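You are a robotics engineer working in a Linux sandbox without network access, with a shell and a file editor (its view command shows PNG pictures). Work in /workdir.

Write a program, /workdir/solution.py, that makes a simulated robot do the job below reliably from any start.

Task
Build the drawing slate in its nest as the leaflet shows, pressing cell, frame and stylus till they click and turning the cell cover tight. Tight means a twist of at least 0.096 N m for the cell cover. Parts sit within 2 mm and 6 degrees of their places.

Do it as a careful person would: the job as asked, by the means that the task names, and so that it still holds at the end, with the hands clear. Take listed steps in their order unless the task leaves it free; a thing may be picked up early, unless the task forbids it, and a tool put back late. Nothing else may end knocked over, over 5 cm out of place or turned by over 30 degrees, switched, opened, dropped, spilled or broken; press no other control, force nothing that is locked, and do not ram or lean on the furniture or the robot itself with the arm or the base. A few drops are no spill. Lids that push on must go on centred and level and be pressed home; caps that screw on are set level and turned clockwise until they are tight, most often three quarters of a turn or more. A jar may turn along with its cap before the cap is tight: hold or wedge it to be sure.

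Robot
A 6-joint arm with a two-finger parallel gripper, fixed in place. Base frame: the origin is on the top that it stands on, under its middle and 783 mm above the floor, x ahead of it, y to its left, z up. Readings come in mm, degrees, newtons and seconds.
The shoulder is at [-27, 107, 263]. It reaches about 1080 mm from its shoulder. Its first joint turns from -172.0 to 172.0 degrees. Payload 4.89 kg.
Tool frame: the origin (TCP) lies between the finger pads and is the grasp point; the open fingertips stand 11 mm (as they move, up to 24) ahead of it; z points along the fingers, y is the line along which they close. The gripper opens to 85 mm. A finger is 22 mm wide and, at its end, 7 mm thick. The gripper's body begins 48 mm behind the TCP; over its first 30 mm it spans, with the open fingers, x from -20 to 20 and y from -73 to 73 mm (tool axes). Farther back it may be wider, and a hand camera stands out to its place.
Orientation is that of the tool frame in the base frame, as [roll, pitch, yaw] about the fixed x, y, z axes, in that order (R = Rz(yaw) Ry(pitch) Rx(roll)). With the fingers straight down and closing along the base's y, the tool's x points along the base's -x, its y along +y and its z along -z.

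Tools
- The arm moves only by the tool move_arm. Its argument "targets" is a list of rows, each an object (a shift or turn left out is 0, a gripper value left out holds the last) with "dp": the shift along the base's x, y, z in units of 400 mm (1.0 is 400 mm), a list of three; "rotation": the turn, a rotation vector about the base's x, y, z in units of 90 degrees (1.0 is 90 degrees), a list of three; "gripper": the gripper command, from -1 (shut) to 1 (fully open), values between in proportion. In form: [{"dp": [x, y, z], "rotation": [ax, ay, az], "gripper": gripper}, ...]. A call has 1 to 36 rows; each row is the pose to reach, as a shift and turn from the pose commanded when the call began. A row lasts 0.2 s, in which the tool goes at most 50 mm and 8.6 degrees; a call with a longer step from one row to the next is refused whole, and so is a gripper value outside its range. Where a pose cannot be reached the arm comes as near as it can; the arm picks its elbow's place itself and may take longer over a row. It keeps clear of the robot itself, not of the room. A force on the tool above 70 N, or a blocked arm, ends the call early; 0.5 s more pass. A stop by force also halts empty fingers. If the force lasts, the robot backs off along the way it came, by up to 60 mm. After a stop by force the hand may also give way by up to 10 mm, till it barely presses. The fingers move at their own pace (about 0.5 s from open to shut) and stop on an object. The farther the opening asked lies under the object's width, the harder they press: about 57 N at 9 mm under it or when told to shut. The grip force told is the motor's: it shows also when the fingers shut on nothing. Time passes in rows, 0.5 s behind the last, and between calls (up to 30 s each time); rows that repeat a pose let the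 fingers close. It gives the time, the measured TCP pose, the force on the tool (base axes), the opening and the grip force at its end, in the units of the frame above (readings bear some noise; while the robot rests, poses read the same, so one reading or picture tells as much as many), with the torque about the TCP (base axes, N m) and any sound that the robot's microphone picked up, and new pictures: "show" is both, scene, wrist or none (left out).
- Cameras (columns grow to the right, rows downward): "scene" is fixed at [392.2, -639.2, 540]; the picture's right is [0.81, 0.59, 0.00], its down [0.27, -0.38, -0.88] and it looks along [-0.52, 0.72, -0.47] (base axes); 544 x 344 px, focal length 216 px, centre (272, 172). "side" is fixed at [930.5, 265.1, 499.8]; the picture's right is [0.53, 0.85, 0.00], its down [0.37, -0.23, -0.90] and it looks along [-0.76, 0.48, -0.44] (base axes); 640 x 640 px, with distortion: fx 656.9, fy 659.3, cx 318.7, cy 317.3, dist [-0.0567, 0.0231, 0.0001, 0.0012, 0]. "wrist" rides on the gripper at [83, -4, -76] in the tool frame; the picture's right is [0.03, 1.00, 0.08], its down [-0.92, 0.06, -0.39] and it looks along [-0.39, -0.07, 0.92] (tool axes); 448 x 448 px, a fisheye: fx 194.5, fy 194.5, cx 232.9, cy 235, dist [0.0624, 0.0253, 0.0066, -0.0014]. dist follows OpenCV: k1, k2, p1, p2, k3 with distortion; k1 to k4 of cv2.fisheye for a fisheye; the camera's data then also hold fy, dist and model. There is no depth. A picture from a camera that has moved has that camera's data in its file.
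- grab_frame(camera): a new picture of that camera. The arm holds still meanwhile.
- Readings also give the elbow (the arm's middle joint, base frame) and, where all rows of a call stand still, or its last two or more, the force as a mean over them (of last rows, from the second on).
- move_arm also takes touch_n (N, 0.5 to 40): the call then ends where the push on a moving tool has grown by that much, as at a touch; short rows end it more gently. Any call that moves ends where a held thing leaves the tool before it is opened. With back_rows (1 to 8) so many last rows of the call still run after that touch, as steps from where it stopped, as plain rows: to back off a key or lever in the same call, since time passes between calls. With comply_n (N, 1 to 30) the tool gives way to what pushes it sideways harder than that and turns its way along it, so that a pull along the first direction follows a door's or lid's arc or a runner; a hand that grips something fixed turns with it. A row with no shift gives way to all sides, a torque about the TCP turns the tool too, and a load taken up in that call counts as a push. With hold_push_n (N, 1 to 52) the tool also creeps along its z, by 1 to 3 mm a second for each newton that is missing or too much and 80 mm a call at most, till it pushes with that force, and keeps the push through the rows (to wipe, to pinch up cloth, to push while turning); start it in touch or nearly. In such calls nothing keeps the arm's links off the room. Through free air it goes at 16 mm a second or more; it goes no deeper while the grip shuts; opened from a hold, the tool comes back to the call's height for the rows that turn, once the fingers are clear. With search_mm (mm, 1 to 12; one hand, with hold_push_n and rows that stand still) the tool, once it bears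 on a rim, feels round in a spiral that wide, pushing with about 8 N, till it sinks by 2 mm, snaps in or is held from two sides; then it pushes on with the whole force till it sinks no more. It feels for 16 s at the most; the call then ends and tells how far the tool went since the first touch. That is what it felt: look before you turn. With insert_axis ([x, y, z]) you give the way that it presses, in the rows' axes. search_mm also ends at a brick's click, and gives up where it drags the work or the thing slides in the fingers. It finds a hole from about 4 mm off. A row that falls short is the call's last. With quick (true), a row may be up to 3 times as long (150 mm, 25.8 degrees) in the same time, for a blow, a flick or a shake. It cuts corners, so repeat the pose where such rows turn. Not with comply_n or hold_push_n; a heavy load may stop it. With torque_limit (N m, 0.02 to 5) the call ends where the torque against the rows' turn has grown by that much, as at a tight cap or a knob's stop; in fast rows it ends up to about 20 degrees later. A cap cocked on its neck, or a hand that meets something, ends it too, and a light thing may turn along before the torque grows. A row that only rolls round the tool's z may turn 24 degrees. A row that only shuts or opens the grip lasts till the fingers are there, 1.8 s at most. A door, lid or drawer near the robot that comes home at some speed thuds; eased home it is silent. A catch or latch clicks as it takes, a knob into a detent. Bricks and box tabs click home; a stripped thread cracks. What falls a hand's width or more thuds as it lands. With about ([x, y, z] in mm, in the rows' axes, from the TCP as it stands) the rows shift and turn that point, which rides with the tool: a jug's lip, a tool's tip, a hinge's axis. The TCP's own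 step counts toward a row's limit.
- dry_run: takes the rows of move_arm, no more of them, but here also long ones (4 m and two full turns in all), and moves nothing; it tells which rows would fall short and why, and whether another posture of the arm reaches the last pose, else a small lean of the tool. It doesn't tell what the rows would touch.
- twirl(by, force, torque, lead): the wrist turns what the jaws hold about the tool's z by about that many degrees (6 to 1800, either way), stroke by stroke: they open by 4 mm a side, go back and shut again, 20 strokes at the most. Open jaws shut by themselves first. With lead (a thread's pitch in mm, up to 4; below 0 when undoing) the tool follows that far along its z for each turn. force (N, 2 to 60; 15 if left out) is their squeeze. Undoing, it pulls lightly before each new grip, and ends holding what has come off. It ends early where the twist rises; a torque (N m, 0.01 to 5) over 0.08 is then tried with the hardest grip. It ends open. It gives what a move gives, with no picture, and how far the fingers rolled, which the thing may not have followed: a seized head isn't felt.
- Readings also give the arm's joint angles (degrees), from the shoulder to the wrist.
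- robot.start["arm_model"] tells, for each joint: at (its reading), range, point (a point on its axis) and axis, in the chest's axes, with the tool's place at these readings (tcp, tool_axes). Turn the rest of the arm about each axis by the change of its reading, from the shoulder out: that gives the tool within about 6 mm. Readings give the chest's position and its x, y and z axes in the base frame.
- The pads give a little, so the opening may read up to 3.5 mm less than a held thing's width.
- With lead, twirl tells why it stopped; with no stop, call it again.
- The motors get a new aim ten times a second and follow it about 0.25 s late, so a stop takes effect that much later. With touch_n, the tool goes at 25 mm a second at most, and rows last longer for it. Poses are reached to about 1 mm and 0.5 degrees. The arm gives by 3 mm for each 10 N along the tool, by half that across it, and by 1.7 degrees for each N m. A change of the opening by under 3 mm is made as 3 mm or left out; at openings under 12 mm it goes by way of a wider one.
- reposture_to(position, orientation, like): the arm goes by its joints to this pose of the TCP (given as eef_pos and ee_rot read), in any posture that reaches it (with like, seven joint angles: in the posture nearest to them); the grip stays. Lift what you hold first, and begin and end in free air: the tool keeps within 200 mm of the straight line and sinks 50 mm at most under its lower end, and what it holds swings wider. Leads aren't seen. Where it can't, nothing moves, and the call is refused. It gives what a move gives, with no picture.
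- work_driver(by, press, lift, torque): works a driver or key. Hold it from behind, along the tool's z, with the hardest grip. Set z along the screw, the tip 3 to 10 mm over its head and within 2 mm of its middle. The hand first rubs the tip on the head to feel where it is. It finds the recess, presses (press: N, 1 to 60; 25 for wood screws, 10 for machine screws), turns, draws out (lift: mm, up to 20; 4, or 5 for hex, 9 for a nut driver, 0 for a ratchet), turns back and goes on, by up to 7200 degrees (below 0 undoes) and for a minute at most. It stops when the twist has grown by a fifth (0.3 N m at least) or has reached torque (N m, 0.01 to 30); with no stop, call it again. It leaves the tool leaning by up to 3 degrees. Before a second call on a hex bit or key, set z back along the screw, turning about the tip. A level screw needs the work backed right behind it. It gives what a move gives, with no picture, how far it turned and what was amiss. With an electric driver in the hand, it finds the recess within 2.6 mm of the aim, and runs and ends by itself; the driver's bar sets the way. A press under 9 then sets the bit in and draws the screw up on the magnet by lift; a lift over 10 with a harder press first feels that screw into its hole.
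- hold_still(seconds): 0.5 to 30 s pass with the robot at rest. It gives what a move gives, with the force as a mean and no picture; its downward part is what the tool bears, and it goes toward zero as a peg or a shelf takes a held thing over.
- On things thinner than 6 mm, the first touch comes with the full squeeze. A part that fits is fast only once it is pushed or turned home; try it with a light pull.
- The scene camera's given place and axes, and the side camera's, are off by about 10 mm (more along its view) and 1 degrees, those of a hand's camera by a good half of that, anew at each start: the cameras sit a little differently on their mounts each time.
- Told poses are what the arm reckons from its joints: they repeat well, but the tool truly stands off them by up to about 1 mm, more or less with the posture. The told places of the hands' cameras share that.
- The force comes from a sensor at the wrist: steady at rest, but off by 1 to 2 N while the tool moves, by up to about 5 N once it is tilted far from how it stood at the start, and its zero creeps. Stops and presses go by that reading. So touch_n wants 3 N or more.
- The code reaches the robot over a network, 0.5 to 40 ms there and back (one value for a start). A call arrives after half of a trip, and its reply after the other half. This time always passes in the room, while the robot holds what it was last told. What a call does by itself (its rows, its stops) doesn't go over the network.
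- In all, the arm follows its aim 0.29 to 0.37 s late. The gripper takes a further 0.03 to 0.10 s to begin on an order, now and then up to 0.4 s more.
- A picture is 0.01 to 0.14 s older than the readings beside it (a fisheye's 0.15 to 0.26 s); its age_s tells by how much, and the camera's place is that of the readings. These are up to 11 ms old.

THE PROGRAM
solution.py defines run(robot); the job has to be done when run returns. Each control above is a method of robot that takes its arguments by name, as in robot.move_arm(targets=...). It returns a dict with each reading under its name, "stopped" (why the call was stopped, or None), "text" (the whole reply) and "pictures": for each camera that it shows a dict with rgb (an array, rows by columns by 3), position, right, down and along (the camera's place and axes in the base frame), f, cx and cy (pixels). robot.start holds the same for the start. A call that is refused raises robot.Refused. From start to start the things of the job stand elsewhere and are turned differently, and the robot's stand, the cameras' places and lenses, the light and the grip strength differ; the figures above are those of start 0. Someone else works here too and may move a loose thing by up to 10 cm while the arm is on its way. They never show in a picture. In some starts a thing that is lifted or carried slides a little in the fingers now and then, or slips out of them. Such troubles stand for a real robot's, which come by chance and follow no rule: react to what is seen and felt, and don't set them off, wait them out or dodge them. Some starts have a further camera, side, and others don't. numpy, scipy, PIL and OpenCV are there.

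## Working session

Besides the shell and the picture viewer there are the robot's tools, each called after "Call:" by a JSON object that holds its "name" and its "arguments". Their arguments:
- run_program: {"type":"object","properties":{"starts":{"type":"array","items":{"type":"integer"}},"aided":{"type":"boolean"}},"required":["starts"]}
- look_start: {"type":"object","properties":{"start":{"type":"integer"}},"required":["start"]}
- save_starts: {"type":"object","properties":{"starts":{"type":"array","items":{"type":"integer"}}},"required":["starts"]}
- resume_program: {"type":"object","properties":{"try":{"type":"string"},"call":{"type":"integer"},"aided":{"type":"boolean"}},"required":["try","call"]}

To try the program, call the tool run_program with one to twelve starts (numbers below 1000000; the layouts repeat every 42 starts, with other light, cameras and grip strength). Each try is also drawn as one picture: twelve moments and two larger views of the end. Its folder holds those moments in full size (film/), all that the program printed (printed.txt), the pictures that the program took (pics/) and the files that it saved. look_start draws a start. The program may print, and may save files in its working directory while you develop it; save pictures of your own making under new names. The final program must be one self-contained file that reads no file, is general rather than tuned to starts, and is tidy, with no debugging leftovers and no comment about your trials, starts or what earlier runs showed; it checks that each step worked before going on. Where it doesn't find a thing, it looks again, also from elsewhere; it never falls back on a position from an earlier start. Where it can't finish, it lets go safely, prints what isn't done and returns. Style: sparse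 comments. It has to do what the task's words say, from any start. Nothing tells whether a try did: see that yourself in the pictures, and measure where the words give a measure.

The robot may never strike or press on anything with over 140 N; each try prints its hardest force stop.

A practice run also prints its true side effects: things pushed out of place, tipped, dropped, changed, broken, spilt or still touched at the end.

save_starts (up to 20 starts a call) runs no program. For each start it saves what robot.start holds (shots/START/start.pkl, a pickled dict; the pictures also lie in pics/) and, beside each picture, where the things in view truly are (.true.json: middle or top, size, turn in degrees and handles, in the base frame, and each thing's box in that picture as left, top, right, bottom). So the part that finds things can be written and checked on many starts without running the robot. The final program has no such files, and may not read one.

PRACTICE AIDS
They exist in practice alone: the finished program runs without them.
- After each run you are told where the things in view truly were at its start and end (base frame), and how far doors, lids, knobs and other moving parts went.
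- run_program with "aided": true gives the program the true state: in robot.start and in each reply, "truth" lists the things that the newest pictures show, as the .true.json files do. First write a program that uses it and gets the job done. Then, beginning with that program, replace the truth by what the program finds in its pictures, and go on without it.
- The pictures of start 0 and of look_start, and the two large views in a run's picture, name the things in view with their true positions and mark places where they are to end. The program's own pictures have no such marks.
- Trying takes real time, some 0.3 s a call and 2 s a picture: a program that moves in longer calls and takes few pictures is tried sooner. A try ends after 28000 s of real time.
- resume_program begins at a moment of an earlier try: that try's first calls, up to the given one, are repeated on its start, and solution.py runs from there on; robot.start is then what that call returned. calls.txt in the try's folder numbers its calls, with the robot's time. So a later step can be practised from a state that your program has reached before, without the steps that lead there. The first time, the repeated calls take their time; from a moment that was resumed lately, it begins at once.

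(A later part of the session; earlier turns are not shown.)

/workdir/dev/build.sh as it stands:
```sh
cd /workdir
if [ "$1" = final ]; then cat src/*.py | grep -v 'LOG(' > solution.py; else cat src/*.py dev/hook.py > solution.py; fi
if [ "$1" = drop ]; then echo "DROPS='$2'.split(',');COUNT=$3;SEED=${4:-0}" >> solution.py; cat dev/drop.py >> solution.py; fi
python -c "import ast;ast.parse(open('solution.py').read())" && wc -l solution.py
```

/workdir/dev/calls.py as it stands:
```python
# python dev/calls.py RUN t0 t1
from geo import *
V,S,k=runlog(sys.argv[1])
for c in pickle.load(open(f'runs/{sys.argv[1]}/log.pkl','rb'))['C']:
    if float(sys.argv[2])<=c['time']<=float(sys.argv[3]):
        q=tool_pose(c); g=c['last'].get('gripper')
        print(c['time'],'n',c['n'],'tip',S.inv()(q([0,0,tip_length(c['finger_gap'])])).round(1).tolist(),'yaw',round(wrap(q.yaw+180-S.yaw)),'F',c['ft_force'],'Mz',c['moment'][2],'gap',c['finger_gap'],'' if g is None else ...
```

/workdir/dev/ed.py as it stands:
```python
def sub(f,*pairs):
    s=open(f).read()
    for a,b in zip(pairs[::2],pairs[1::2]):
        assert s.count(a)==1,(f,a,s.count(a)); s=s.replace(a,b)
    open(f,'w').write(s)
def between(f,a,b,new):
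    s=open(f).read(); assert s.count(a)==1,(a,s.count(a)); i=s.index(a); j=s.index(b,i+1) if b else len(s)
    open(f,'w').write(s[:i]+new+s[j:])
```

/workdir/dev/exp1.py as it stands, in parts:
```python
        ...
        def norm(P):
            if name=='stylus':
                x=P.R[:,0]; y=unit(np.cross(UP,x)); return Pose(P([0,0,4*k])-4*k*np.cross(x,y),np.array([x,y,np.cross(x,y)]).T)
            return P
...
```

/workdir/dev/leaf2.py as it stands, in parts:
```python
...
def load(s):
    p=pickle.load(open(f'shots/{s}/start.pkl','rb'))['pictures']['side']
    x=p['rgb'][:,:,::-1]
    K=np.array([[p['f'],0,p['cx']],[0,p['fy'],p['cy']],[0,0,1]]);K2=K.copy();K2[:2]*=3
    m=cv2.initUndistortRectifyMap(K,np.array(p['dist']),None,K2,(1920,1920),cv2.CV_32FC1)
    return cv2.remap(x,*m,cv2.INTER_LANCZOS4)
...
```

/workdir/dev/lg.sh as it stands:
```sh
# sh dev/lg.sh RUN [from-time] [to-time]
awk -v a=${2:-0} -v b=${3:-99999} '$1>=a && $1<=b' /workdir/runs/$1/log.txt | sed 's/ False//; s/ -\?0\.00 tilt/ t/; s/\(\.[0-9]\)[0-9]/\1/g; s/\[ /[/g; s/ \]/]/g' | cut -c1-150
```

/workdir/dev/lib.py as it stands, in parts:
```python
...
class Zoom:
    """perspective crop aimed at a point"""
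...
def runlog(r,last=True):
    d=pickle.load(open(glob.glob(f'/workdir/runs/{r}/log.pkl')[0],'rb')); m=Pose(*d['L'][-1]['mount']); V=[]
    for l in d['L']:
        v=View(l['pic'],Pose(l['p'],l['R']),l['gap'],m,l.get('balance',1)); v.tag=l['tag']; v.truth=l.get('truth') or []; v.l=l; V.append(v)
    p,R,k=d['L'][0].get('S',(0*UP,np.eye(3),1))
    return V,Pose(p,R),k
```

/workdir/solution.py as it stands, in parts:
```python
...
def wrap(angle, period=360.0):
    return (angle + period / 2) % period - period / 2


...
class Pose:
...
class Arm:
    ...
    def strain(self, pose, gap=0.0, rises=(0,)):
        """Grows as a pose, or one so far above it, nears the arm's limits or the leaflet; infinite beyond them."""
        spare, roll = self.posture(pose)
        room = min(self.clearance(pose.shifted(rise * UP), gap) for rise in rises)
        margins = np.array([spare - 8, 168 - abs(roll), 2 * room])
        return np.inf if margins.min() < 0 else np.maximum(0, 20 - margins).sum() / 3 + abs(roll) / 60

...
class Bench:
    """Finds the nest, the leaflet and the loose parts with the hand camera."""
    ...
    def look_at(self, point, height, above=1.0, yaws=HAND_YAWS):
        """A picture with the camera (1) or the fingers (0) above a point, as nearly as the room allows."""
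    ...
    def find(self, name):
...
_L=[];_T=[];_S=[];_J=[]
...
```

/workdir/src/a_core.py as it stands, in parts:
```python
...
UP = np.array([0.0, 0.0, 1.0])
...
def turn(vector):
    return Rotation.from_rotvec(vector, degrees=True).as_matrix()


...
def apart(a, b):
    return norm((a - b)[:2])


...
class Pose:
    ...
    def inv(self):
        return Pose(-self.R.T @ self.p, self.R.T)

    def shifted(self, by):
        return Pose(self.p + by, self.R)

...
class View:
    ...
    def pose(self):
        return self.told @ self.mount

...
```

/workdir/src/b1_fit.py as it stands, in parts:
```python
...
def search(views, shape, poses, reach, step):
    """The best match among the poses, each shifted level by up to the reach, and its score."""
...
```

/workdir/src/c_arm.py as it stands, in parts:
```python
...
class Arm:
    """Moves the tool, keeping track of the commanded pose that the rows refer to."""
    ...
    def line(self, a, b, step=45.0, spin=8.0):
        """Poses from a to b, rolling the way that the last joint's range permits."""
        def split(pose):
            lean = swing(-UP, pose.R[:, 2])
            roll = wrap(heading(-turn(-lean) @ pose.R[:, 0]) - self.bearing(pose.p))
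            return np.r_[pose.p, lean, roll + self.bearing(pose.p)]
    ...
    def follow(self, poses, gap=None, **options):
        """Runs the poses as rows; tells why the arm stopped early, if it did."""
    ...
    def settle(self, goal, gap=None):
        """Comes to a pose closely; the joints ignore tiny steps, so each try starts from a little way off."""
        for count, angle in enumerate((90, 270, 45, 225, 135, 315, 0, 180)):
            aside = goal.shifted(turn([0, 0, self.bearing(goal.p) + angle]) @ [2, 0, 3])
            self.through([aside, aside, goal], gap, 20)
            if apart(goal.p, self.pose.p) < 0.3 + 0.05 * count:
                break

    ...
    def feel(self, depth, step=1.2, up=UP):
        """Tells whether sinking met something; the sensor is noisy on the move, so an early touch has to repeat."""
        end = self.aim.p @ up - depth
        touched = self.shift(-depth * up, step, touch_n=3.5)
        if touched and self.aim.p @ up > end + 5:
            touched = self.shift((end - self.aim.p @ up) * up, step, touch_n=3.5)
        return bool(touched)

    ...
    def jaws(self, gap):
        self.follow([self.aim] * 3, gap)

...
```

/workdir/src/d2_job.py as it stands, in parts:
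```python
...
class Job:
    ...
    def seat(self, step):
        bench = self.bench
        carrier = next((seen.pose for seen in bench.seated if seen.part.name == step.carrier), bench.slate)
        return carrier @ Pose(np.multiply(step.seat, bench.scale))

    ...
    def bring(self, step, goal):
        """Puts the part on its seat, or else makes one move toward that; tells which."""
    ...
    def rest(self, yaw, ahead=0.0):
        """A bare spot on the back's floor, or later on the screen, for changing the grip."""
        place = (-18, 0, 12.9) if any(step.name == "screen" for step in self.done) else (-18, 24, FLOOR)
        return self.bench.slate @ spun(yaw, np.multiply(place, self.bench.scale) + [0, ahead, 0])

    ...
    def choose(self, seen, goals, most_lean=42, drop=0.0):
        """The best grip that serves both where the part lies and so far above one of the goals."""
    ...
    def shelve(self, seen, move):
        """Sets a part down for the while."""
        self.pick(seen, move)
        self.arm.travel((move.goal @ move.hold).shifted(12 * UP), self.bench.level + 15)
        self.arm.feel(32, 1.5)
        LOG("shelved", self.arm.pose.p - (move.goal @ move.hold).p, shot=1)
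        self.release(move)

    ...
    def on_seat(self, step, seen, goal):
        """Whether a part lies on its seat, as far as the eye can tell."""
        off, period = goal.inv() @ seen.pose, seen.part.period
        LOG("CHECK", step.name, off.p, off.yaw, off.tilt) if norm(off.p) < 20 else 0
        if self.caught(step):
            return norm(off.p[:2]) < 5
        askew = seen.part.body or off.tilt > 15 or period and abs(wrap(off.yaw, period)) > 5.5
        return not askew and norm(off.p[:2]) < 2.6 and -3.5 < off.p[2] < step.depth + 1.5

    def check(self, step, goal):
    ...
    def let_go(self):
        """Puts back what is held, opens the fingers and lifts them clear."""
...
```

```bash
cd /workdir && cat > dev/exp_cov.py <<'E'

def run(robot):
    robot.start['pictures']=robot.grab_frame(camera='wrist')['pictures']; arm=Arm(robot); top=arm.pose; w=arm.gap; out=[]
    def T():
        t={x['name']:x for x in robot.grab_frame(camera='wrist')['truth']}; return t['erase key'],t['cell cover'],t
    k,c,t=T(); b=t['slate frame']; toscreen=turn([0,0,b['yaw']])@[-65,-15,0]
    def go(g,step=1.0): arm.follow(arm.line(arm.aim,g,step)+[g]*2)
    for x,y,d in TESTS:
        o=top.shifted(top.R@[x,y,0]); arm.settle(o); go(o.shifted((d-8.2)*UP)); e=top.inv()(arm.pose.p)
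        arm.jaws(w+5); k,c,_=T(); out.append('%.1f,%.1f,%.1f k%d/%d c%d/%d'%(e[0],e[1],8.2-e[2],k['yaw'],k['tilt'],c['centre'][2],c['tilt']))
        go(top); arm.settle(top); go(top.shifted(-8.2*UP)); arm.jaws(w-4); go(top.shifted(3*UP),2)
        if c['tilt']>2:
            s=top.shifted(toscreen+3*UP); go(s,10); arm.feel(20); go(arm.aim.shifted(.5*UP)); arm.jaws(w+5); go(s.shifted(-14.3*UP)); arm.jaws(w-4); go(s,3); go(top.shifted(3*UP),10)
            arm.settle(top); arm.feel(12); arm.jaws(w+5); k,c,_=T(); out.append('(re k%d/%d c%d)'%(k['yaw'],k['tilt'],c['tilt'])); go(top); arm.settle(top); go(top.shifted(-8.2*UP)); arm.jaws(w-4); go(top,2)
    print('; '.join(out))
E
cat src/a_core.py src/b1_fit.py src/b2_parts.py src/b3_spot.py src/c_arm.py > solution.py; echo "TESTS=[(0,0,1.5)]+[(r*x,r*y,1.5) for r in (.6,1.2,1.8) for x,y in ((1,0),(0,1),(-1,0),(0,-1))]+[(0,0,2.5),(.6,.6,2.5),(-.6,-.6,2.5),(0,0,.7)]" >> solution.py; cat dev/exp_cov.py >> solution.py
```

```text
(no output)
```

Call:
{"name": "resume_program", "arguments": {"try": "049_start81", "call": 399, "aided": true}}

```text
start 81: the program ran to its end; ended at 1162 s after 264 calls; force stops 0; side effects: slate lid is still touched; picture: runs/055_start81/film.png
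truly, at the start (base frame, mm): round magnet middle [741.0, 37.0, 9.0], turned 14.0 degrees; round magnet middle [831.0, 64.0, 9.0], turned 8.0 degrees; slate circuit board middle [629.0, 85.0, 11.0], turned -6.0 degrees; erase key middle [998.0, 49.0, 0.0], turned -54.0 degrees; lock slider middle [876.0, 159.0, 11.0], turned -53.0 degrees; screen panel middle [507.0, 83.0, 10.0], turned -175.0 degrees; coin cell middle [924.0, 87.0, 8.0], turned 6.0 degrees; slate frame middle [557.0, 240.0, 10.0], turned 118.0 degrees; cell cover middle [876.0, 68.0, 7.0], turned -173.0 degrees; stylus middle [487.0, -16.0, 4.0], turned 169.0 degrees; slate parts board middle [555.0, 118.0, 3.0], turned 3.0 degrees
truly, at the end (base frame, mm): erase key middle [840.0, 200.0, 28.0], turned -127.0 degrees; lock slider middle [804.0, 173.0, 24.0], turned -171.0 degrees; screen panel middle [762.0, 207.0, 24.0], turned -171.0 degrees; slate frame middle [781.0, 209.0, 29.0], turned 9.0 degrees; cell cover middle [833.0, 234.0, 36.0], turned -156.0 degrees; stylus middle [487.0, -16.0, 4.0], turned 169.0 degrees; slate back middle [781.0, 209.0, 19.0], turned 9.0 degrees; small parts board middle [855.0, 65.0, 0.0], turned 14.0 degrees; slate leaflet middle [1104.0, 271.0, 130.0], turned 8.0 degrees; battery middle [880.0, 532.0, 4.0], turned -176.0 degrees; slate parts board middle [555.0, 118.0, 3.0], turned 3.0 degrees; front shell middle [835.0, 537.0, 4.0], turned 2.0 degrees; toy handle number three middle [879.0, 544.0, 0.0], turned -176.0 degrees; battery middle [561.0, 451.0, 4.0], turned -167.0 degrees; toy handle number two middle [558.0, 462.0, 0.0], turned -167.0 degrees; front shell middle [516.0, 449.0, 4.0], turned 11.0 degrees
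0.1,-0.2,1.9 k-73/0 c26/0; 0.5,0.3,1.8 k-74/0 c26/0; 0.1,1.0,1.8 k-74/0 c26/0; -0.5,0.2,2.1 k-73/0 c26/0; -0.0,-0.1,1.7 k-73/0 c26/0; 1.1,0.4,1.9 k-74/0 c26/0; 0.2,0.8,2.0 k-74/0 c26/0; -0.9,0.3,1.7 k-74/0 c26/0; 0.3,-0.2,3.2 k-75/0 c26/0; 1.3,0.4,6.9 k-74/5 c31/5; (re k-75/0 c0); -0.2,1.1,1.5 k-126/0 c26/0; -1.8,0.7,3.5 k-126/5 c28/5; (re k-123/5 c5); -0.2,-0.4,2.1 k-126/0 c26/0; -0.0,-0.3,2.1 k-126/0 c26/0; 0.4,0.8,2.2 k-127/0 c26/0; 0.1,-0.1,2.6 k-127/0 c26/0; 0.1,0.4,0.8 k-127/0 c26/0
```

```bash
cd /workdir && cat > dev/t.py <<'E'
import glob,re,numpy as np
Z=[]
for f in sorted(glob.glob('runs/0[34]*/log.txt')):
    r=f.split('/')[1]
    if int(r[:3])<33: continue
    for l in open(f):
        if 'CHECK cover' in l:
            v=np.array(re.search(r'\[(.*?)\]',l).group(1).split(),float); t=float(l.split()[-1])
            Z.append((np.hypot(*v[:2]),v[2],t))
            if t>0.5 or np.hypot(*v[:2])>1.6: print(r,l.strip())
Z=np.array(Z); print(len(Z),np.percentile(Z[:,0],[50,90,99]),np.percentile(Z[:,1],[1,10,50,90,99]))
E
python dev/t.py; grep -n "" runs/052_start81/calls.txt | sed -n '1,3p;436,450p' | cut -c1-100
```

```text
65 [0.39849718 0.73592109 0.98452513] [0.382  0.86   1.38   2.018  3.4544]
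1:1 2.5 s move_arm
2:2 2.5 s grab_frame
3:3 6.3 s move_arm
436:436 735.8 s move_arm
437:437 735.8 s grab_frame
438:438 737.1 s move_arm
439:439 738.5 s move_arm
440:440 741.4 s move_arm
441:441 741.4 s grab_frame
442:442 744.1 s move_arm
443:443 744.1 s grab_frame
444:444 745.6 s move_arm
445:445 745.6 s grab_frame
446:446 746.8 s move_arm
447:447 748.3 s move_arm
448:448 751.2 s move_arm
449:449 751.2 s grab_frame
450:450 753.9 s move_arm
```

```bash
cd /workdir && cat > dev/e.py <<'E'
from ed import *
f='src/d2_job.py'
sub(f,'''        askew = seen.part.body or off.tilt > 15 or period and abs(wrap(off.yaw, period)) > 5.5
        return not askew and norm(off.p[:2]) < 2.6 and -3.5 < off.p[2] < step.depth + 1.5
''','''        cocked = seen.part.body or off.tilt > (6 if step.name == "cover" else 15)
        askew = period and abs(wrap(off.yaw, period)) > 5.5
        return not (cocked or askew) and norm(off.p[:2]) < 2.6 and -3.5 < off.p[2] < step.depth + 1.5
''')
E
python dev/e.py; cat > dev/exp_cov.py <<'E'

def _build(self):
    self.bench=Bench(self.arm); arm=self.arm; step=self.todo[0]; goal=self.seat(step); out=[]
    def T():
        self.bench.look_at(goal.p,55); t={x['name']:x for x in _L[-1]['truth']}; k=t['erase key']; c=t['cell cover']
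        return 'k%d/%d c%d/%d f%d'%(k['yaw'],k['tilt'],c['centre'][2],c['tilt'],sum(t['slate frame']['centre']))
    out.append(T()); thr=arm.through
    def undo(poses,gap=None,step=45.):
        if self.taken_from and step==5:
            arm.through=thr; a=arm.aim; q=Pose(a.p+.5*UP,turn([0,0,60])@a.R); thr([q]); arm.follow([q.shifted(z*UP) for z in (1,2,3,4,5,6)]); thr([q.shifted(12*UP)],step=3)
        return thr(poses,gap,step)
    for i,(x,y) in enumerate(TESTS):
        self.arm.sounds, self.regrips, self.doubts, self.threaded = "", 0, 2, False; self.bench.strayed=set()
        try:
            self.bring(step,goal@Pose([x,y,0])); out.append(f'{x},{y} '+[t for t in _T if ' poke ' in t][-1].split(' 0 0 ')[-1].split('slid')[0]+T()+arm.sounds)
            if abs(int(out[-1].split(' f')[1][:4])-int(out[0].split(' f')[1][:4]))>3: break
            seen=self.bench.find('cover'); arm.through=undo; self.shelve(seen,self.choose(seen,[(0,self.rest(37*i))]+[(20,self.rest(y)) for y in range(0,360,30)]))
        except Trouble as e: out.append(str(e)); self.let_go()
        arm.through=thr
    print('\n'.join(out))
Job.build=_build
E
sh dev/build.sh; python dev/mkresume.py 049_start81 669; echo "TESTS=[(0,0),(0,0)]+[(r*x,r*y) for r in (.8,1.5) for x,y in ((1,0),(0,1),(-1,0),(0,-1))]" >> solution.py; cat dev/exp_cov.py >> solution.py
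```

```text
1703 solution.py
383
```

Call:
{"name": "resume_program", "arguments": {"try": "049_start81", "call": 383, "aided": true}}

```text
start 81: the program ran to its end; ended at 974 s after 188 calls; force stops 0; side effects: none; picture: runs/056_start81/film.png
truly, at the start (base frame, mm): round magnet middle [741.0, 37.0, 9.0], turned 14.0 degrees; round magnet middle [831.0, 64.0, 9.0], turned 8.0 degrees; slate circuit board middle [629.0, 85.0, 11.0], turned -6.0 degrees; erase key middle [998.0, 49.0, 0.0], turned -54.0 degrees; lock slider middle [876.0, 159.0, 11.0], turned -53.0 degrees; screen panel middle [507.0, 83.0, 10.0], turned -175.0 degrees; coin cell middle [924.0, 87.0, 8.0], turned 6.0 degrees; slate frame middle [557.0, 240.0, 10.0], turned 118.0 degrees; cell cover middle [876.0, 68.0, 7.0], turned -173.0 degrees; stylus middle [487.0, -16.0, 4.0], turned 169.0 degrees; slate parts board middle [555.0, 118.0, 3.0], turned 3.0 degrees
truly, at the end (base frame, mm): erase key middle [869.0, 239.0, 26.0], turned 11.0 degrees; lock slider middle [894.0, 202.0, 22.0], turned -83.0 degrees; screen panel middle [859.0, 162.0, 22.0], turned -84.0 degrees; slate frame middle [857.0, 181.0, 27.0], turned 96.0 degrees; cell cover middle [834.0, 234.0, 33.0], turned 158.0 degrees; stylus middle [487.0, -16.0, 4.0], turned 169.0 degrees; small parts board middle [855.0, 65.0, 0.0], turned 14.0 degrees; slate back middle [857.0, 181.0, 17.0], turned 96.0 degrees; slate parts board middle [555.0, 118.0, 3.0], turned 3.0 degrees; battery middle [561.0, 451.0, 4.0], turned -167.0 degrees; slate leaflet middle [1109.0, 268.0, 130.0], turned 10.0 degrees; toy handle number two middle [558.0, 462.0, 0.0], turned -167.0 degrees; front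 shell middle [516.0, 449.0, 4.0], turned 11.0 degrees; battery lead middle [534.0, 481.0, 11.0]
k-73/0 c7/0 f1010
0,0 [ 0.24 0.24 -2.78] k-73/0 c26/0 f1009
0,0 [ 0.35 -0.22 -3.59] k-76/0 c26/0 f1010
out of reach, approached as far as the arm can: row 6 (row 6: joint 6 at its end (1 is at the shoulder); short by 1.0 mm and 3.0 degrees)
0.8,0.0 [ 0.01 -0.04 -9.71] k11/0 c33/0 f1065
troubles 0
```

```bash
cd /workdir && python - <<'E'
s=open('solution.py').read()
s=s.replace("168 - abs(roll)","(110 if getattr(self,'lim',0) else 168) - abs(roll)")
s=s.replace("arm.through=undo; self.shelve(seen,self.choose(seen,[(0,self.rest(37*i))]+[(20,self.rest(y)) for y in range(0,360,30)]))","arm.through=undo; arm.lim=1; m=self.choose(seen,[(0,self.rest(37*i))]+[(20,self.rest(y)) for y in range(0,360,30)]); arm.lim=0; self.shelve(seen,m)")
s=s.replace("TESTS=[(0,0),(0,0)]+","TESTS=").replace("turn([0,0,60])@a.R","turn([0,0,40])@a.R")
open('solution.py','w').write(s)
E
```

```text
(no output)
```

Call:
{"name": "resume_program", "arguments": {"try": "049_start81", "call": 383, "aided": true}}

```text
start 81: the program ran to its end; ended at 1440 s after 463 calls; force stops 1, the hardest at 100 N; side effects: none; picture: runs/057_start81/film.png
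truly, at the start (base frame, mm): round magnet middle [741.0, 37.0, 9.0], turned 14.0 degrees; round magnet middle [831.0, 64.0, 9.0], turned 8.0 degrees; slate circuit board middle [629.0, 85.0, 11.0], turned -6.0 degrees; erase key middle [998.0, 49.0, 0.0], turned -54.0 degrees; lock slider middle [876.0, 159.0, 11.0], turned -53.0 degrees; screen panel middle [507.0, 83.0, 10.0], turned -175.0 degrees; coin cell middle [924.0, 87.0, 8.0], turned 6.0 degrees; slate frame middle [557.0, 240.0, 10.0], turned 118.0 degrees; cell cover middle [876.0, 68.0, 7.0], turned -173.0 degrees; stylus middle [487.0, -16.0, 4.0], turned 169.0 degrees; slate parts board middle [555.0, 118.0, 3.0], turned 3.0 degrees
truly, at the end (base frame, mm): slate circuit board middle [835.0, 218.0, 12.0], turned 9.0 degrees; erase key middle [839.0, 200.0, 18.0], turned -116.0 degrees; lock slider middle [804.0, 173.0, 14.0], turned -171.0 degrees; screen panel middle [762.0, 206.0, 14.0], turned -171.0 degrees; coin cell middle [833.0, 234.0, 13.0], turned 9.0 degrees; slate frame middle [781.0, 209.0, 19.0], turned 9.0 degrees; cell cover middle [762.0, 205.0, 23.0], turned -105.0 degrees; stylus middle [487.0, -16.0, 4.0], turned 169.0 degrees; slate back middle [781.0, 209.0, 9.0], turned 9.0 degrees; small parts board middle [855.0, 65.0, 0.0], turned 14.0 degrees; slate parts board middle [555.0, 118.0, 3.0], turned 3.0 degrees; battery middle [561.0, 451.0, 4.0], turned -167.0 degrees; slate leaflet middle [1107.0, 270.0, 130.0], turned 9.0 degrees; toy handle number two middle [558.0, 462.0, 0.0], turned -167.0 degrees; front shell middle [516.0, 449.0, 4.0], turned 11.0 degrees; battery lead middle [534.0, 481.0, 11.0]
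k-73/0 c7/0 f1010
0.8,0.0 [ 0.05 0.16 -3. ] k-73/0 c26/0 f1010
0.0,0.8 [ 0.43 0. -3.38] k-71/0 c26/0 f1010
-0.8,0.0 [-0.35 -0.03 -3.42] k-71/0 c26/0 f1011
0.0,-0.8 [-0.19 -0.2 -3.47] k-71/0 c26/0 f1011
1.5,0.0 [-0.94 0.59 -3.26] k-71/0 c1/0 f1009
0.0,1.5 [ 0.36 -0.56 -3.2 ] k-71/0 c26/0 f1011
-1.5,0.0 [-0.24 0.72 -3.32] k-120/180 c26/0 f1009
0.0,-1.5 [-0.01 -0.9 -2.64] k-116/180 c26/0 f1009
troubles 0
```

```bash
cd /workdir && grep -n "poke\|TROUBLE" runs/057_start81/log.txt | cut -c1-80; python - <<'E'
import pickle,numpy as np
d=pickle.load(open('runs/057_start81/log.pkl','rb'))
for c in d['C']:
    if np.linalg.norm(c['ft_force'])>15 or c['heard'] or (c['stopped'] and 'touch' not in c['stopped'] ): print(c['time'],c['eef_pos'],c['ft_force'],c['finger_gap'],c['heard'],(c['stopped'] or '')[:80],c['opt'])
last=None
for i,l in enumerate(d['L']):
    t={x['name']:x for x in l['truth']}
    if 'erase key' in t:
        k=(t['erase key']['yaw'],t['erase key']['tilt'])
        if k!=last: print(i,l['tag'],k,end='; ')
        last=k
E
```

```text
6:  697 #6 poke 0 0 [ 0.05 0.16 -3. ] slid 0.00
17:  783 #18 poke 0 0 [ 0.43 0. -3.38] slid 0.00
28:  879 #31 poke 0 0 [-0.35 -0.03 -3.42] slid 0.00
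39:  965 #43 poke 0 0 [-0.19 -0.2 -3.47] slid 0.00
50: 1066 #55 poke 0 0 [-0.94 0.59 -3.26] slid 0.00
61: 1166 #68 poke 0 0 [ 0.36 -0.56 -3.2 ] slid 0.00
72: 1268 #80 poke 0 0 [-0.24 0.72 -3.32] slid 0.00
84: 1376 #92 poke 0 0 [-0.01 -0.9 -2.64] slid 0.00
738.0 [763.5, 206.5, 40.2] [0.0, -1.2, 0.6] 29.5 None stopped in row 11: the force on the tool changed by as much as was asked; the co {'touch_n': 3.5}
739.2 [763.5, 206.5, 40.1] [-0.5, -0.4, 0.4] 29.5 None stopped in row 3: the force on the tool changed by as much as was asked; the com {'touch_n': 3.5}
831.3 [762.5, 206.9, 40.8] [-0.2, -1.3, 0.3] 29.2 None stopped in row 11: the force on the tool changed by as much as was asked; the co {'touch_n': 3.5}
832.5 [762.5, 206.9, 40.8] [0.1, -0.9, 0.3] 29.2 None stopped in row 3: the force on the tool changed by as much as was asked; the com {'touch_n': 3.5}
925.0 [762.8, 206.4, 40.7] [-0.3, -1.3, 0.2] 29.2 None stopped in row 11: the force on the tool changed by as much as was asked; the co {'touch_n': 3.5}
926.2 [762.8, 206.4, 40.4] [-0.1, -1.0, 0.2] 29.2 None stopped in row 3: the force on the tool changed by as much as was asked; the com {'touch_n': 3.5}
1016.0 [763.2, 206.1, 40.1] [0.5, -1.3, 0.8] 29.5 None stopped in row 11: the force on the tool changed by as much as was asked; the co {'touch_n': 3.5}
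1017.1 [763.3, 206.1, 40.1] [0.5, -1.4, 0.8] 29.5 None stopped in row 3: the force on the tool changed by as much as was asked; the com {'touch_n': 3.5}
1107.7 [769.9, 327.9, 17.7] [-0.6, -1.3, 1.2] 28.8 None stopped in row 2: the force on the tool passed its limit at 100 N (the readings  {}
1121.7 [763.6, 207.1, 39.9] [-0.9, -1.0, 1.1] 28.8 None stopped in row 11: the force on the tool changed by as much as was asked; the co {'touch_n': 3.5}
1122.9 [763.7, 207.2, 39.9] [-0.6, -1.3, 1.0] 28.8 None stopped in row 3: the force on the tool changed by as much as was asked; the com {'touch_n': 3.5}
1228.8 [763.0, 206.1, 39.9] [-0.6, -1.7, 0.6] 29.5 None stopped in row 11: the force on the tool changed by as much as was asked; the co {'touch_n': 3.5}
1230.0 [763.1, 206.1, 39.9] [-0.4, -1.8, 1.1] 29.5 None stopped in row 3: the force on the tool changed by as much as was asked; the com {'touch_n': 3.5}
1316.2 [834.8, 233.6, 50.7] [15.1, -1.4, 1.0] 29.5 None  {}
1325.7 [758.2, 208.0, 40.0] [-1.3, -1.3, 0.1] 29.5 None stopped in row 10: the force on the tool changed by as much as was asked; the co {'touch_n': 3.5}
1326.8 [758.3, 208.0, 40.0] [-0.8, -1.3, 0.6] 29.5 None stopped in row 3: the force on the tool changed by as much as was asked; the com {'touch_n': 3.5}
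1352.6 [755.6, 207.8, 41.5] [-0.7, -1.7, 1.5] 37.2 None stopped in row 13: the force on the tool changed by as much as was asked; the co {'touch_n': 3.5}
1430.9 [762.4, 206.5, 40.0] [-0.9, -1.3, 0.1] 29.5 None stopped in row 11: the force on the tool changed by as much as was asked; the co {'touch_n': 3.5}
1432.0 [762.5, 206.6, 40.0] [-0.6, -1.4, 0.1] 29.5 None stopped in row 3: the force on the tool changed by as much as was asked; the com {'touch_n': 3.5}
0  (-73.0, 0); 19  (-71.0, 0); 37 cover:shelved (-70.0, 0); 38  (-71.0, 0); 81  (-120.0, 180); 86 cover:shelved (-111.0, 180); 93  (-116.0, 180); 
```

```bash
cd /workdir && sh dev/lg.sh 057_start81 1020 1125 | cut -c1-130;  sh dev/lg.sh 057_start81 1235 1300 | cut -c1-130; python dev/calls.py 057_start81 1098 1112
```

```text
 1027 #51 inspect cover [-18.4 -0.7 12.6] 73.4 0.0 [0.6 0.6] | err [0.4 -0.2 -1.1] t 0
 1027 #51 choose 52.8 29.3 [0. 0. 24.7] lean 0.0 yaw -59.9
 1036 #52 pre [-0.0 0.0 0.0] [0.5 0.6 0.5] | err [0.3 -0.1 -1.0] t 0
 1046 #53 grip [0.3 -0. -0.0] 0.1 16.9 | hand [0.5 -0.2 -7.] -44 tilt 0
 1050 #54 carried 0.1 | hand [-0.3 0.3 -7.1] -44 tilt 0
 1066 #55 poke 0 0 [-0.9 0.5 -3.2] slid 0.0
 1084 #59 inspect cover [7.0 118.2 -9.1] 93.0 0.0 [0.7 0.6] | err [0.1 -0.5 -0.6] t 0
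 1084 #59 choose 117.7 29.3 [0. 0. 24.7] lean 0.0 yaw -32.0
 1090 #60 pre [0.0 0.1 -0.3] [0.7 0.6 0.4] | err [0.2 -0.3 -0.9] t 0
 1108 #61 grip [0.1 0. 0.0] -0.5 15.7 | hand [0.0 0.1 -7.0] 180 tilt 1
 1123 #62 shelved [0.8 0.7 -0.3] | hand [0.5 -0.4 -6.8] -180 tilt 1
 1241 #76 inspect cover [-19.0 -2.7 13.6] -4.6 0.0 [0.7 0.6] | err [0.1 -0.3 -0.1] t 0
 1241 #76 choose 12.6 29.3 [0. 0. 24.7] lean 0.0 yaw -59.9
 1247 #77 pre [0.1 -0.0 -0.3] [0.7 0.7 0.7] | err [0.2 -0.3 -0.4] t 0
 1256 #78 grip [0.2 0. -0.2] 0.1 16.5 | hand [-0.6 0.5 -6.3] -91 tilt 0
 1263 #79 carried 0.1 | hand [-1.0 -0.0 -5.8] -90 tilt 0
 1268 #80 poke 0 0 [-0.2 0.7 -3.3] slid 0.0
 1287 #83 inspect cover [54.5 15.5 16.7] 28.9 0.0 [0.8 0.5] | err [-0.2 -0.2 0.] t 0
 1287 #83 choose 79.2 29.3 [0. 0. 24.7] lean 0.0 yaw -0.0
 1291 #84 pre [0.1 0. -0.3] [0.7 0.5 0.6] | err [-0.0 -0.2 -0.3] t 0
1098.5 n 5 tip [8.0, 118.1, 11.2] yaw -87 F [-0.5, -1.0, 0.4] Mz 0.01 gap 37.2 37.4 0.0   
1100.1 n 5 tip [7.9, 118.3, 11.1] yaw -87 F [-0.5, -1.3, 0.2] Mz 0.01 gap 37.2 37.4 0.0   
1101.8 n 5 tip [7.9, 118.3, 11.1] yaw -87 F [-0.6, -1.6, 0.3] Mz 0.01 gap 37.2 37.4 0.1   
1103.5 n 5 tip [8.0, 118.3, 11.1] yaw -87 F [-0.7, -1.7, 0.2] Mz -0.01 gap 37.2 37.4 0.1   
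1106.7 n 13 tip [8.2, 118.6, -7.6] yaw -87 F [-0.3, -1.8, 0.3] Mz 0.01 gap 37.2  0.0 {'touch_n': 3.5}  
1107.7 n 3 tip [7.9, 118.6, -8.5] yaw -87 F [-0.6, -1.3, 1.2] Mz 0.01 gap 28.8 25.4 15.7  stopped in row 2: the force on the tool passed its limit at  
1110.0 n 8 tip [7.5, 118.5, -8.7] yaw -47 F [-0.5, -1.5, 0.0] Mz 0.0 gap 28.8  20.9   
1111.9 n 6 tip [7.0, 118.4, -2.6] yaw -47 F [-1.0, -1.8, -0.1] Mz -0.01 gap 28.8  21.2   
```

```bash
cd /workdir && cat > dev/t.py <<'E'
import pickle,glob,numpy as np,re
for f in sorted(glob.glob('runs/0[2345]*/log.pkl')):
    r=f.split('/')[1]
    try: d=pickle.load(open(f,'rb'))
    except Exception: continue
    if not isinstance(d,dict): continue
    for c in d.get('C',[]):
        if 'its limit' in (c['stopped'] or ''): print(r,c['time'],c['finger_gap'],c['n'],c['opt'],re.search(r'at \d+ N',c['stopped']).group(0) if re.search(r'at \d+ N',c['stopped']) else c['stopped'][:60])
E
timeout 550 python dev/t.py; grep -n "def tip_length" -A6 src/a_core.py
```

```text
042_start48 1716.5 33.1 6 {} at 93 N
042_start48 1763.8 33.1 6 {} at 93 N
057_start81 1107.7 28.8 3 {} at 100 N
65:def tip_length(gap):
66-    """How far the fingertips stand ahead of the TCP at this opening."""
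67-    return np.sqrt(57.15 ** 2 - (gap / 2 - 5.5) ** 2) - 32.7
68-
69-
70-class Pose:
71-    def __init__(self, p=(0, 0, 0), R=np.eye(3)):
```

```bash
cd /workdir && python dev/calls.py 042_start48 1705 1720 | cut -c1-170; cat > dev/t.py <<'E'
import pickle,glob,numpy as np,re
# closings that ended with a vertical load, and closings under hold_push
for f in sorted(glob.glob('runs/0[34]*/log.pkl')):
    r=f.split('/')[1]
    if int(r[:3])<33: continue
    d=pickle.load(open(f,'rb')); C=d.get('C',[]); o=[]
    for a,c in zip(C,C[1:]):
        if c['finger_gap']<a['finger_gap']-3 and c['grasp_force']>5 and c['finger_gap']>3:
            if 'hold_push_n' in c['opt']: o.append('P%d/%d'%(c['finger_gap'],c['ft_force'][2]))
            elif c['ft_force'][2]>3: o.append('%d/%d'%(c['finger_gap'],c['ft_force'][2]))
    if o: print(r[1:].replace('_start','/'),*o,end='; ')
E
timeout 550 python dev/t.py
```

```text
1708.1 n 3 tip [46.8, 14.4, 49.1] yaw 27 F [-0.5, 1.5, -0.3] Mz -0.01 gap 85.0  0.1   
1713.1 n 19 tip [48.0, 15.9, 37.6] yaw -58 F [-0.7, 1.4, 0.0] Mz 0.0 gap 41.7 42.0 0.0   
1715.5 n 5 tip [49.4, 13.6, 13.5] yaw -58 F [-9.2, -2.1, 45.7] Mz 0.02 gap 43.7 42.0 13.3   
1716.5 n 6 tip [49.6, 13.7, 14.9] yaw -58 F [-3.1, 1.2, 10.6] Mz 0.04 gap 33.1 34.0 3.6  stopped in row 3: the force on the tool passed its limit at  
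1718.9 n 3 tip [49.7, 13.9, 16.0] yaw -58 F [-0.3, 1.4, 0.6] Mz 0.0 gap 39.8 39.1 0.0   
34/12 5/3; 34/15 27/3; 34/18 P59/14 27/3; 34/19 18/7 25/7; 35/29 61/4; 35/30 16/6; 36/40 20/9 28/4; 37/45 17/3 54/3; 37/46 18/9 18/6 18/3; 37/49 16/5; 37/50 59/4; 39/44 20/10; 39/47 20/7; 40/43 17/6 12/6 19/3; 40/46 59/3; 40/49 16/7 18/5 18/4 18/4; 40/50 19/6 56/4; 42/48 44/39 44/66 44/36 41/26; 45/50 P19/3 P19/3 P18/2; 47/58 P21/0; 47/59 17/6; 47/66 13/5 13/5; 48/52 P16/2 54/3; 48/54 P62/3 25/3 8/3; 48/57 P27/3 P7/4; 48/61 57/4 57/3 57/4 P18/3; 48/67 P13/2 P7/2; 48/69 25/3 7/4; 48/71 61/4; 48/74 54/7 P54/4; 49/103 18/5 P7/3; 49/104 17/3 59/4 P13/2; 49/75 55/3; 49/76 P13/3 P13/3; 49/77 13/6 P52/36; 49/80 P7/2; 49/82 20/8 P58/37; 49/96 8/6; 
```

```bash
cd /workdir && grep -n " key\|votes" runs/049_start76/log.txt | cut -c1-140; cat dev/at.py | head -30
```

```text
55:  466 #60 inspect key [ 77.59 -74.01 -7.52] 1.03 0.00 [0.88 0.81] False | err [-0.96 -0.1 0.58] -0.00 tilt 0
60:  493 #62 TROUBLE key it slipped out of the fingers
61:  505 #65 inspect key [ 5.32 -134.34 -5.29] 92.27 0.00 [0.68 0.66] False | err [-1.1 0.03 2.58] -0.00 tilt 180
68:  557 #72 inspect key [ 51.91 -18.67 8.71] 130.26 0.00 [0.66 0.48 0.62] False | err [-0.54 -0.33 -0.2 ] -0.00 tilt 180
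69:  557 #72 CHECK key [-0.43 0.07 0.07] 129.88 0.00
70:  567 #72 press key -0.47
71:  569 #72 HEIGHT key -0.47 
# python dev/at.py RUN i,j,k x,y,z size : zoom on an S-frame point
from geo import *
V,S,k=runlog(sys.argv[1]); ims=[]
for i in map(int,sys.argv[2].split(',')):
    im=Zoom(V[i],S(eval(sys.argv[3])),float(sys.argv[4]),330).im; cv2.putText(im,f'{i}',(5,20),0,.6,(255,0,0),2); ims.append(im)
while len(ims)>4 and len(ims)%4: ims.append(ims[0]*0)
cv2.imwrite('v/a.png',np.vstack([np.hstack(ims[i:i+4]) for i in range(0,len(ims),4)]))
```

```bash
cd /workdir && cat > dev/t.py <<'E'
from geo import *
V,S,k=runlog('049_start76'); ims=[]
for i,p in ((59,(77.6,-74,-1)),(60,(77.6,-74,-1)),(61,(77.6,-74,-1)),(62,(77.6,-74,-1)),(64,(5.3,-134,-1)),(65,(5.3,-134,-1)),(66,(5.3,-134,-1)),(67,(5.3,-134,-1))):
    im=Zoom(V[i],S(p),30,260).im; cv2.putText(im,f'{i}',(5,20),0,.6,(255,0,0),2); ims.append(im)
cv2.imwrite('v/a.png',np.vstack([np.hstack(ims[i:i+4]) for i in range(0,len(ims),4)]))
E
python dev/t.py; cat src/b1_fit.py
```

```text
# ---------------------------------------------------------------- fitting shapes to pictures

VIVID = np.float32([[1.8, -0.8, 0], [-0.8, 1.8, 0], [0, 0, 1]])  # sets dark grey off against the dark green bench


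class Shape:
    """Points along edges, each with its tangent and the normals of the two faces that meet there."""

    def __init__(self, edges, traits, solids=()):
        self.edges, self.traits, self.solids = edges, traits, list(solids)
        self.sharp, self.tone = traits[:, 0] > 0, traits[:, 1:]

    def only(self, test):
        keep = test(*self.edges[:, 0].T)
        return Shape(self.edges[keep], self.traits[keep], self.solids)

    def __add__(self, other):
        return Shape(np.r_[self.edges, other.edges], np.r_[self.traits, other.traits], self.solids + other.solids)

    def at(self, p=(0, 0, 0), R=np.eye(3), scale=1.0):
        edges = self.edges @ R.T
        edges[:, 0] = edges[:, 0] * scale + p
        return Shape(edges, self.traits, [(n @ R.T, d * scale + n @ R.T @ p) for n, d in self.solids])

    def shown(self, eye):
        """Which edges are seen from there, and which of them belong to the outline."""
        points = self.edges[:, 0]
        rays = eye - points
        front = np.einsum("nfi,ni->nf", self.edges[:, 2:], unit(rays))
        outline = front.prod(1) < 0
        seen = outline | self.sharp & (front[:, 1] > 0.1)
        for normals, offsets in self.solids:
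            speed, room = rays @ normals.T + 1e-9, offsets - 0.1 - points @ normals.T
            enter = np.where(speed < 0, room / speed, 0).max(1, initial=0)
            seen &= enter > np.where(speed > 0, room / speed, 1).min(1)
        return seen, outline

    def traced(self, view, outline_only=False):
        """The visible edges, their pixels and their outward directions in a view."""
        seen, outline = self.shown(view.pose.p)
        points, tangents, first, second = self.edges.transpose(1, 0, 2)
        pixels = view.project(points)
        across = unit(view.project(points + 0.3 * tangents) - pixels) @ QUARTER
        flank = np.where(outline[:, None], first + second, first - second * (first * second).sum(1, keepdims=True))
        across *= np.sign(((view.project(points + 0.3 * flank) - pixels) * across).sum(1))[:, None]
        seen &= view.sees(pixels + 2 * across) & view.sees(pixels - 2 * across)
        index = np.flatnonzero(seen & outline if outline_only else seen)
        return index, pixels[index], across[index]


def oblong(length, width, radius=0.0, step=2.0):
    """Anticlockwise outline of a rectangle with rounded corners."""
    knots = []
    for quarter, side in enumerate(((1, 1), (-1, 1), (-1, -1), (1, -1))):
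        angles = (quarter + np.linspace(0, 1, 9)) * np.pi / 2
        knots += list((np.array([length, width]) / 2 - radius) * side + radius * np.c_[np.cos(angles), np.sin(angles)])
    return np.vstack([np.linspace(a, b, int(np.ceil(norm(b - a) / step - 1e-6)), endpoint=False)
                      for a, b in zip(knots, knots[1:] + knots[:1])])


def circle(diameter):
    return oblong(diameter, diameter, diameter / 2)


def loft(outline, heights, insets=0.0, solid=True, hole=False, sharp=False, tone=(0, 0, 0)):
    """An upright body, or a hole, whose outline is drawn in by so much at each height."""
    ahead = unit(np.roll(outline, -1, 0) - outline) @ QUARTER
    behind = np.roll(ahead, 1, 0)
    mitre = (ahead + behind) / (1 + (ahead * behind).sum(1, keepdims=True))
    rings = np.array([np.c_[outline - inset * mitre, np.full(len(outline), z)]
                      for z, inset in zip(heights, np.broadcast_to(insets, len(heights)))])
    along, rise = np.roll(rings, -1, 1) - rings, np.diff(rings, axis=0)
    walls = unit(np.cross(along[:-1], rise)) * (-1 if hole else 1)
    faces = np.r_[walls[:1] * 0 - UP, walls, walls[:1] * 0 + UP]
    edges = [np.stack([rings + along / 2, unit(along), faces[:-1], faces[1:]], -2).reshape(-1, 4, 3)]
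    for foot, up, wall in zip(rings, rise, walls):
        count = int(np.ceil(up[0, 2] / 2.5))
        for i in range(count):
            edges.append(np.stack([foot + up * (i + 0.5) / count, unit(up), wall, np.roll(wall, 1, 0)], 1))
    edges = np.vstack(edges)
    bend = (edges[:, 2] * edges[:, 3]).sum(1)
    planes = np.unique(np.round(faces.reshape(-1, 3), 4), axis=0)
    solids = [(planes, (rings.reshape(-1, 3) @ planes.T).max(0))] if solid and not hole else []
    traits = np.c_[sharp & (bend < 0.5), np.tile(tone, (len(bend), 1))]
    return Shape(edges[bend < 0.9999], traits[bend < 0.9999], solids)


def contrast(steps, tone):
    """The size of colour steps, counting only what goes the way of the tone where one is given."""
    return np.where(tone.any(-1), np.maximum(0, (steps * unit(tone)).sum(-1)), norm(steps @ VIVID, axis=-1))


def search(views, shape, poses, reach, step):
    """The best match among the poses, each shifted level by up to the reach, and its score."""
    span = np.arange(-reach, reach + 1e-6, step)
    shifts, results = corners(span, span, [0]), []
    for pose in poses:
        body, total, count = shape.at(pose.p, pose.R), np.zeros(len(shifts)), 10
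        for view in views:
            index, _, across = body.traced(view)
            if len(index):
                pixels = view.project(body.edges[index, 0] + shifts[:, None])
                inner, outer = view.sample(pixels - 1.2 * across), view.sample(pixels + 1.2 * across)
                steps = contrast(inner - outer, body.tone[index])
                total, count = total + (steps / (steps + 20)).sum(1), count + len(index)
        results.append((pose.shifted(shifts[total.argmax()]), total.max() / count))
    return max(results, key=lambda result: result[1])


def find_edges(view, shape, reach, inside=None):
    """Looks across each visible edge for its step in the picture, or for the border of a colour."""
    index, pixels, across = shape.traced(view, bool(inside))
    if len(index) < 4:
        return index[:0], pixels[:0], across[:0], np.zeros(0)
    offsets = np.arange(-reach - 1.5, reach + 1.51, 0.5)
    lines = pixels[:, None] + offsets[:, None] * across[:, None]
    colours = sum(view.sample(lines + side * across[:, None] @ QUARTER) for side in (-0.8, 0, 0.8)) / 3
    tone = shape.tone[index, None]
    if inside:
        colours, tone = 100 * cv2.blur(np.float32(inside(colours)), (5, 1))[..., None] * UP, UP
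    steps = contrast((colours[:, :-4] + colours[:, 1:-3] - colours[:, 3:-1] - colours[:, 4:]) / 3, tone)
    before, step, after = steps[:, :-2], steps[:, 1:-1], steps[:, 2:]
    worth = (step >= before) * (step > after) * step ** 2 / (step ** 2 + 36)
    best = (worth * step ** 0.5 * np.exp(-0.7 * (offsets[3:-3] / reach) ** 2)).argmax(1)
    before, step, after, worth = (x[np.arange(len(best)), best] for x in (before, step, after, worth))
    offset = offsets[3 + best] + 0.25 * np.clip((after - before) / (2 * step - before - after + 1e-6), -1, 1)
    return index, pixels + offset[:, None] * across, across, worth


def fit(views, build, spread, inside=None, reaches=(4, 3, 2, 1.5)):
    """Finds the numbers, each within about its spread of zero, for which build's shape matches the views.

    Also gives, for each view, the share of the shape's edges that were found in it."""
    spread, x = np.asarray(spread, float), np.zeros(len(spread))
    free, bloom = np.flatnonzero(spread), 0.0
    for reach in reaches:
        shape = build(x)
        found = [find_edges(view, shape, reach, inside) for view in views]
        worth = np.concatenate([f[3] for f in found])

        def misses(y):
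            points = build(y).edges[:, 0]
            return np.concatenate([((v.project(points[f[0]]) - f[1]) * f[2]).sum(1) for v, f in zip(views, found)])
        miss = misses(x)
        slopes = [(misses(x + 0.01 * nudge) - miss) * 100 for nudge in np.diag(spread)[free]]
        slopes = np.array(slopes + [np.full(len(miss), 0.2)]).T
        prior, change = np.r_[x[free] / spread[free], 0], np.r_[np.zeros(len(free)), bloom]
        for tolerance in np.geomspace(reach / 2, reach / 4, 6):
            weight = 6 * worth / (1 + ((miss + slopes @ change) / tolerance) ** 2) ** 2
            weighted = slopes.T * weight
            change = -np.linalg.solve(weighted @ slopes + np.eye(len(prior)), weighted @ miss + prior)
        x[free] += change[:-1] * spread[free]
        bloom = change[-1]
    build(x)
    hits = np.split(worth * np.exp(-((miss + slopes @ change) / 0.8) ** 2), np.cumsum([len(f[0]) for f in found])[:-1])
    return x, np.array([hit.sum() / (len(hit) + 2) for hit in hits])
```

View /workdir/v/a.png

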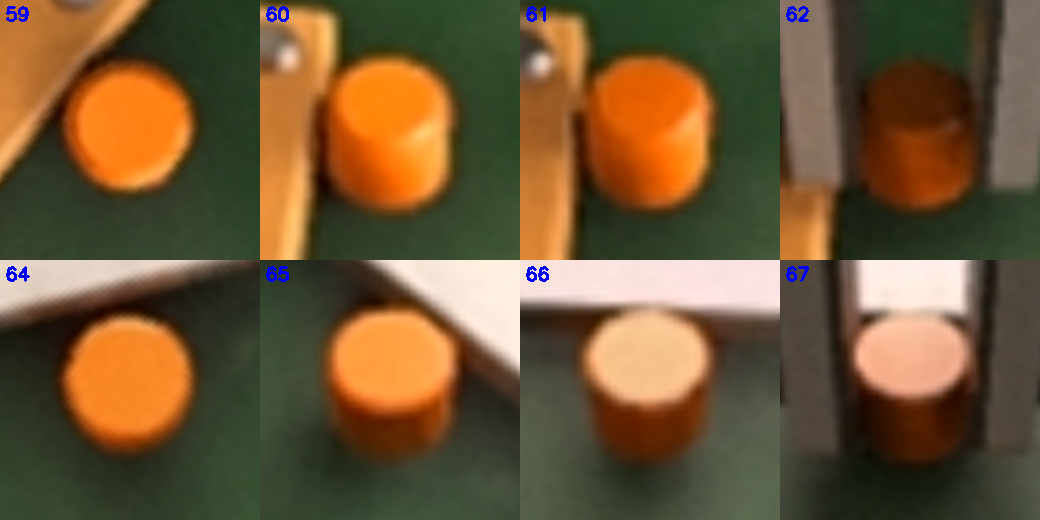

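```bash
cd /workdir && sed -n 1,200p dev/geo.py | grep -n "def \|exec\|import" ; cat > dev/t.py <<'E'
from geo import *
D=[]
for f in sorted(glob.glob('runs/0[345]*/log.pkl')):
    r=f.split('/')[1]
    if int(r[:3])<33 or int(r[:3]) in (53,54,56): continue
    try: V,S,k=runlog(r)
    except Exception as e: continue
    d=pickle.load(open(f,'rb'))
    def tk(i):
        return next((t for t in V[i].truth or [] if t['name']=='erase key'),None)
    for s in d['S']:
        if s['name']=='key' and s['tag']=='inspect' and abs(s['size'][2]-12.6*k)<.1:
            t=tk(s['views'][-1]); P=Pose(s['p'],s['R'])
            if t and (t['tilt']<3 or t['tilt']>177) and np.linalg.norm(P(UP*6.3)-t['centre'])<4:
                D.append(dict(r=r,k=k,p=s['p'],R=s['R'],L=[{a:b for a,b in d['L'][i].items() if a!='truth'} for i in s['views']],i=s['views'],up=t['tilt']<3,seat=np.linalg.norm(S.inv()(s['p'])[:2]-np.multiply([53,-18.2],k))<4))
    if r=='057_start81':
        for i in range(len(V)-1):
            t=tk(i)
            if t and tk(i+1) and all(V[j].gap>80 if hasattr(V[j],'gap') else d['L'][j]['gap']>80 for j in (i,i+1)) and apart(V[i].pose.p,t['centre'])<45 and 60<apart(V[i+1].pose.p,t['centre'])<125:
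                D.append(dict(r=r,k=k,p=np.array(t['centre'])-6.3*k*UP,R=np.eye(3),L=[{a:b for a,b in d['L'][j].items() if a!='truth'} for j in (i,i+1)],i=[i,i+1],up=t['tilt']<3,seat=2))
pickle.dump(D,open('dev/keys.pkl','wb'))
import collections
print(collections.Counter((x['up'],int(x['seat'])) for x in D)); print([(x['r'],x['i']) for x in D if not x['up']])
E
timeout 550 python dev/t.py; grep -n "def runlog" -A12 dev/geo.py
```

```text
1:import sys; sys.path.insert(0,'/workdir/dev')
2:from lib import *
6:def rect(l,w,l0,w0,r=0): return _ob(l0,w0,r)*[l/l0,w/w0]
7:def circ(d,d0): return circle(d0)*d/d0
8:def prism(o,z0,z1,full=False,**k):
12:def pfit(views,model,P,reaches=(4,3,2,1.5),inside=None):
18:def over(v,shape,P,size,n=500,up=None,r=.8):
21:def backmodel(p):
36:def fake(s):
41:def replay(run,t):
47:    def un(x):
Counter({(True, 0): 72, (True, 1): 65, (True, 2): 5, (False, 0): 3, (False, 1): 3, (False, 2): 2})
[('040_start43', [107, 108]), ('040_start43', [113, 114]), ('040_start49', [160, 161]), ('040_start49', [166, 167]), ('049_start76', [64, 65]), ('049_start76', [70, 71, 72]), ('057_start81', [82, 83]), ('057_start81', [94, 95])]
```

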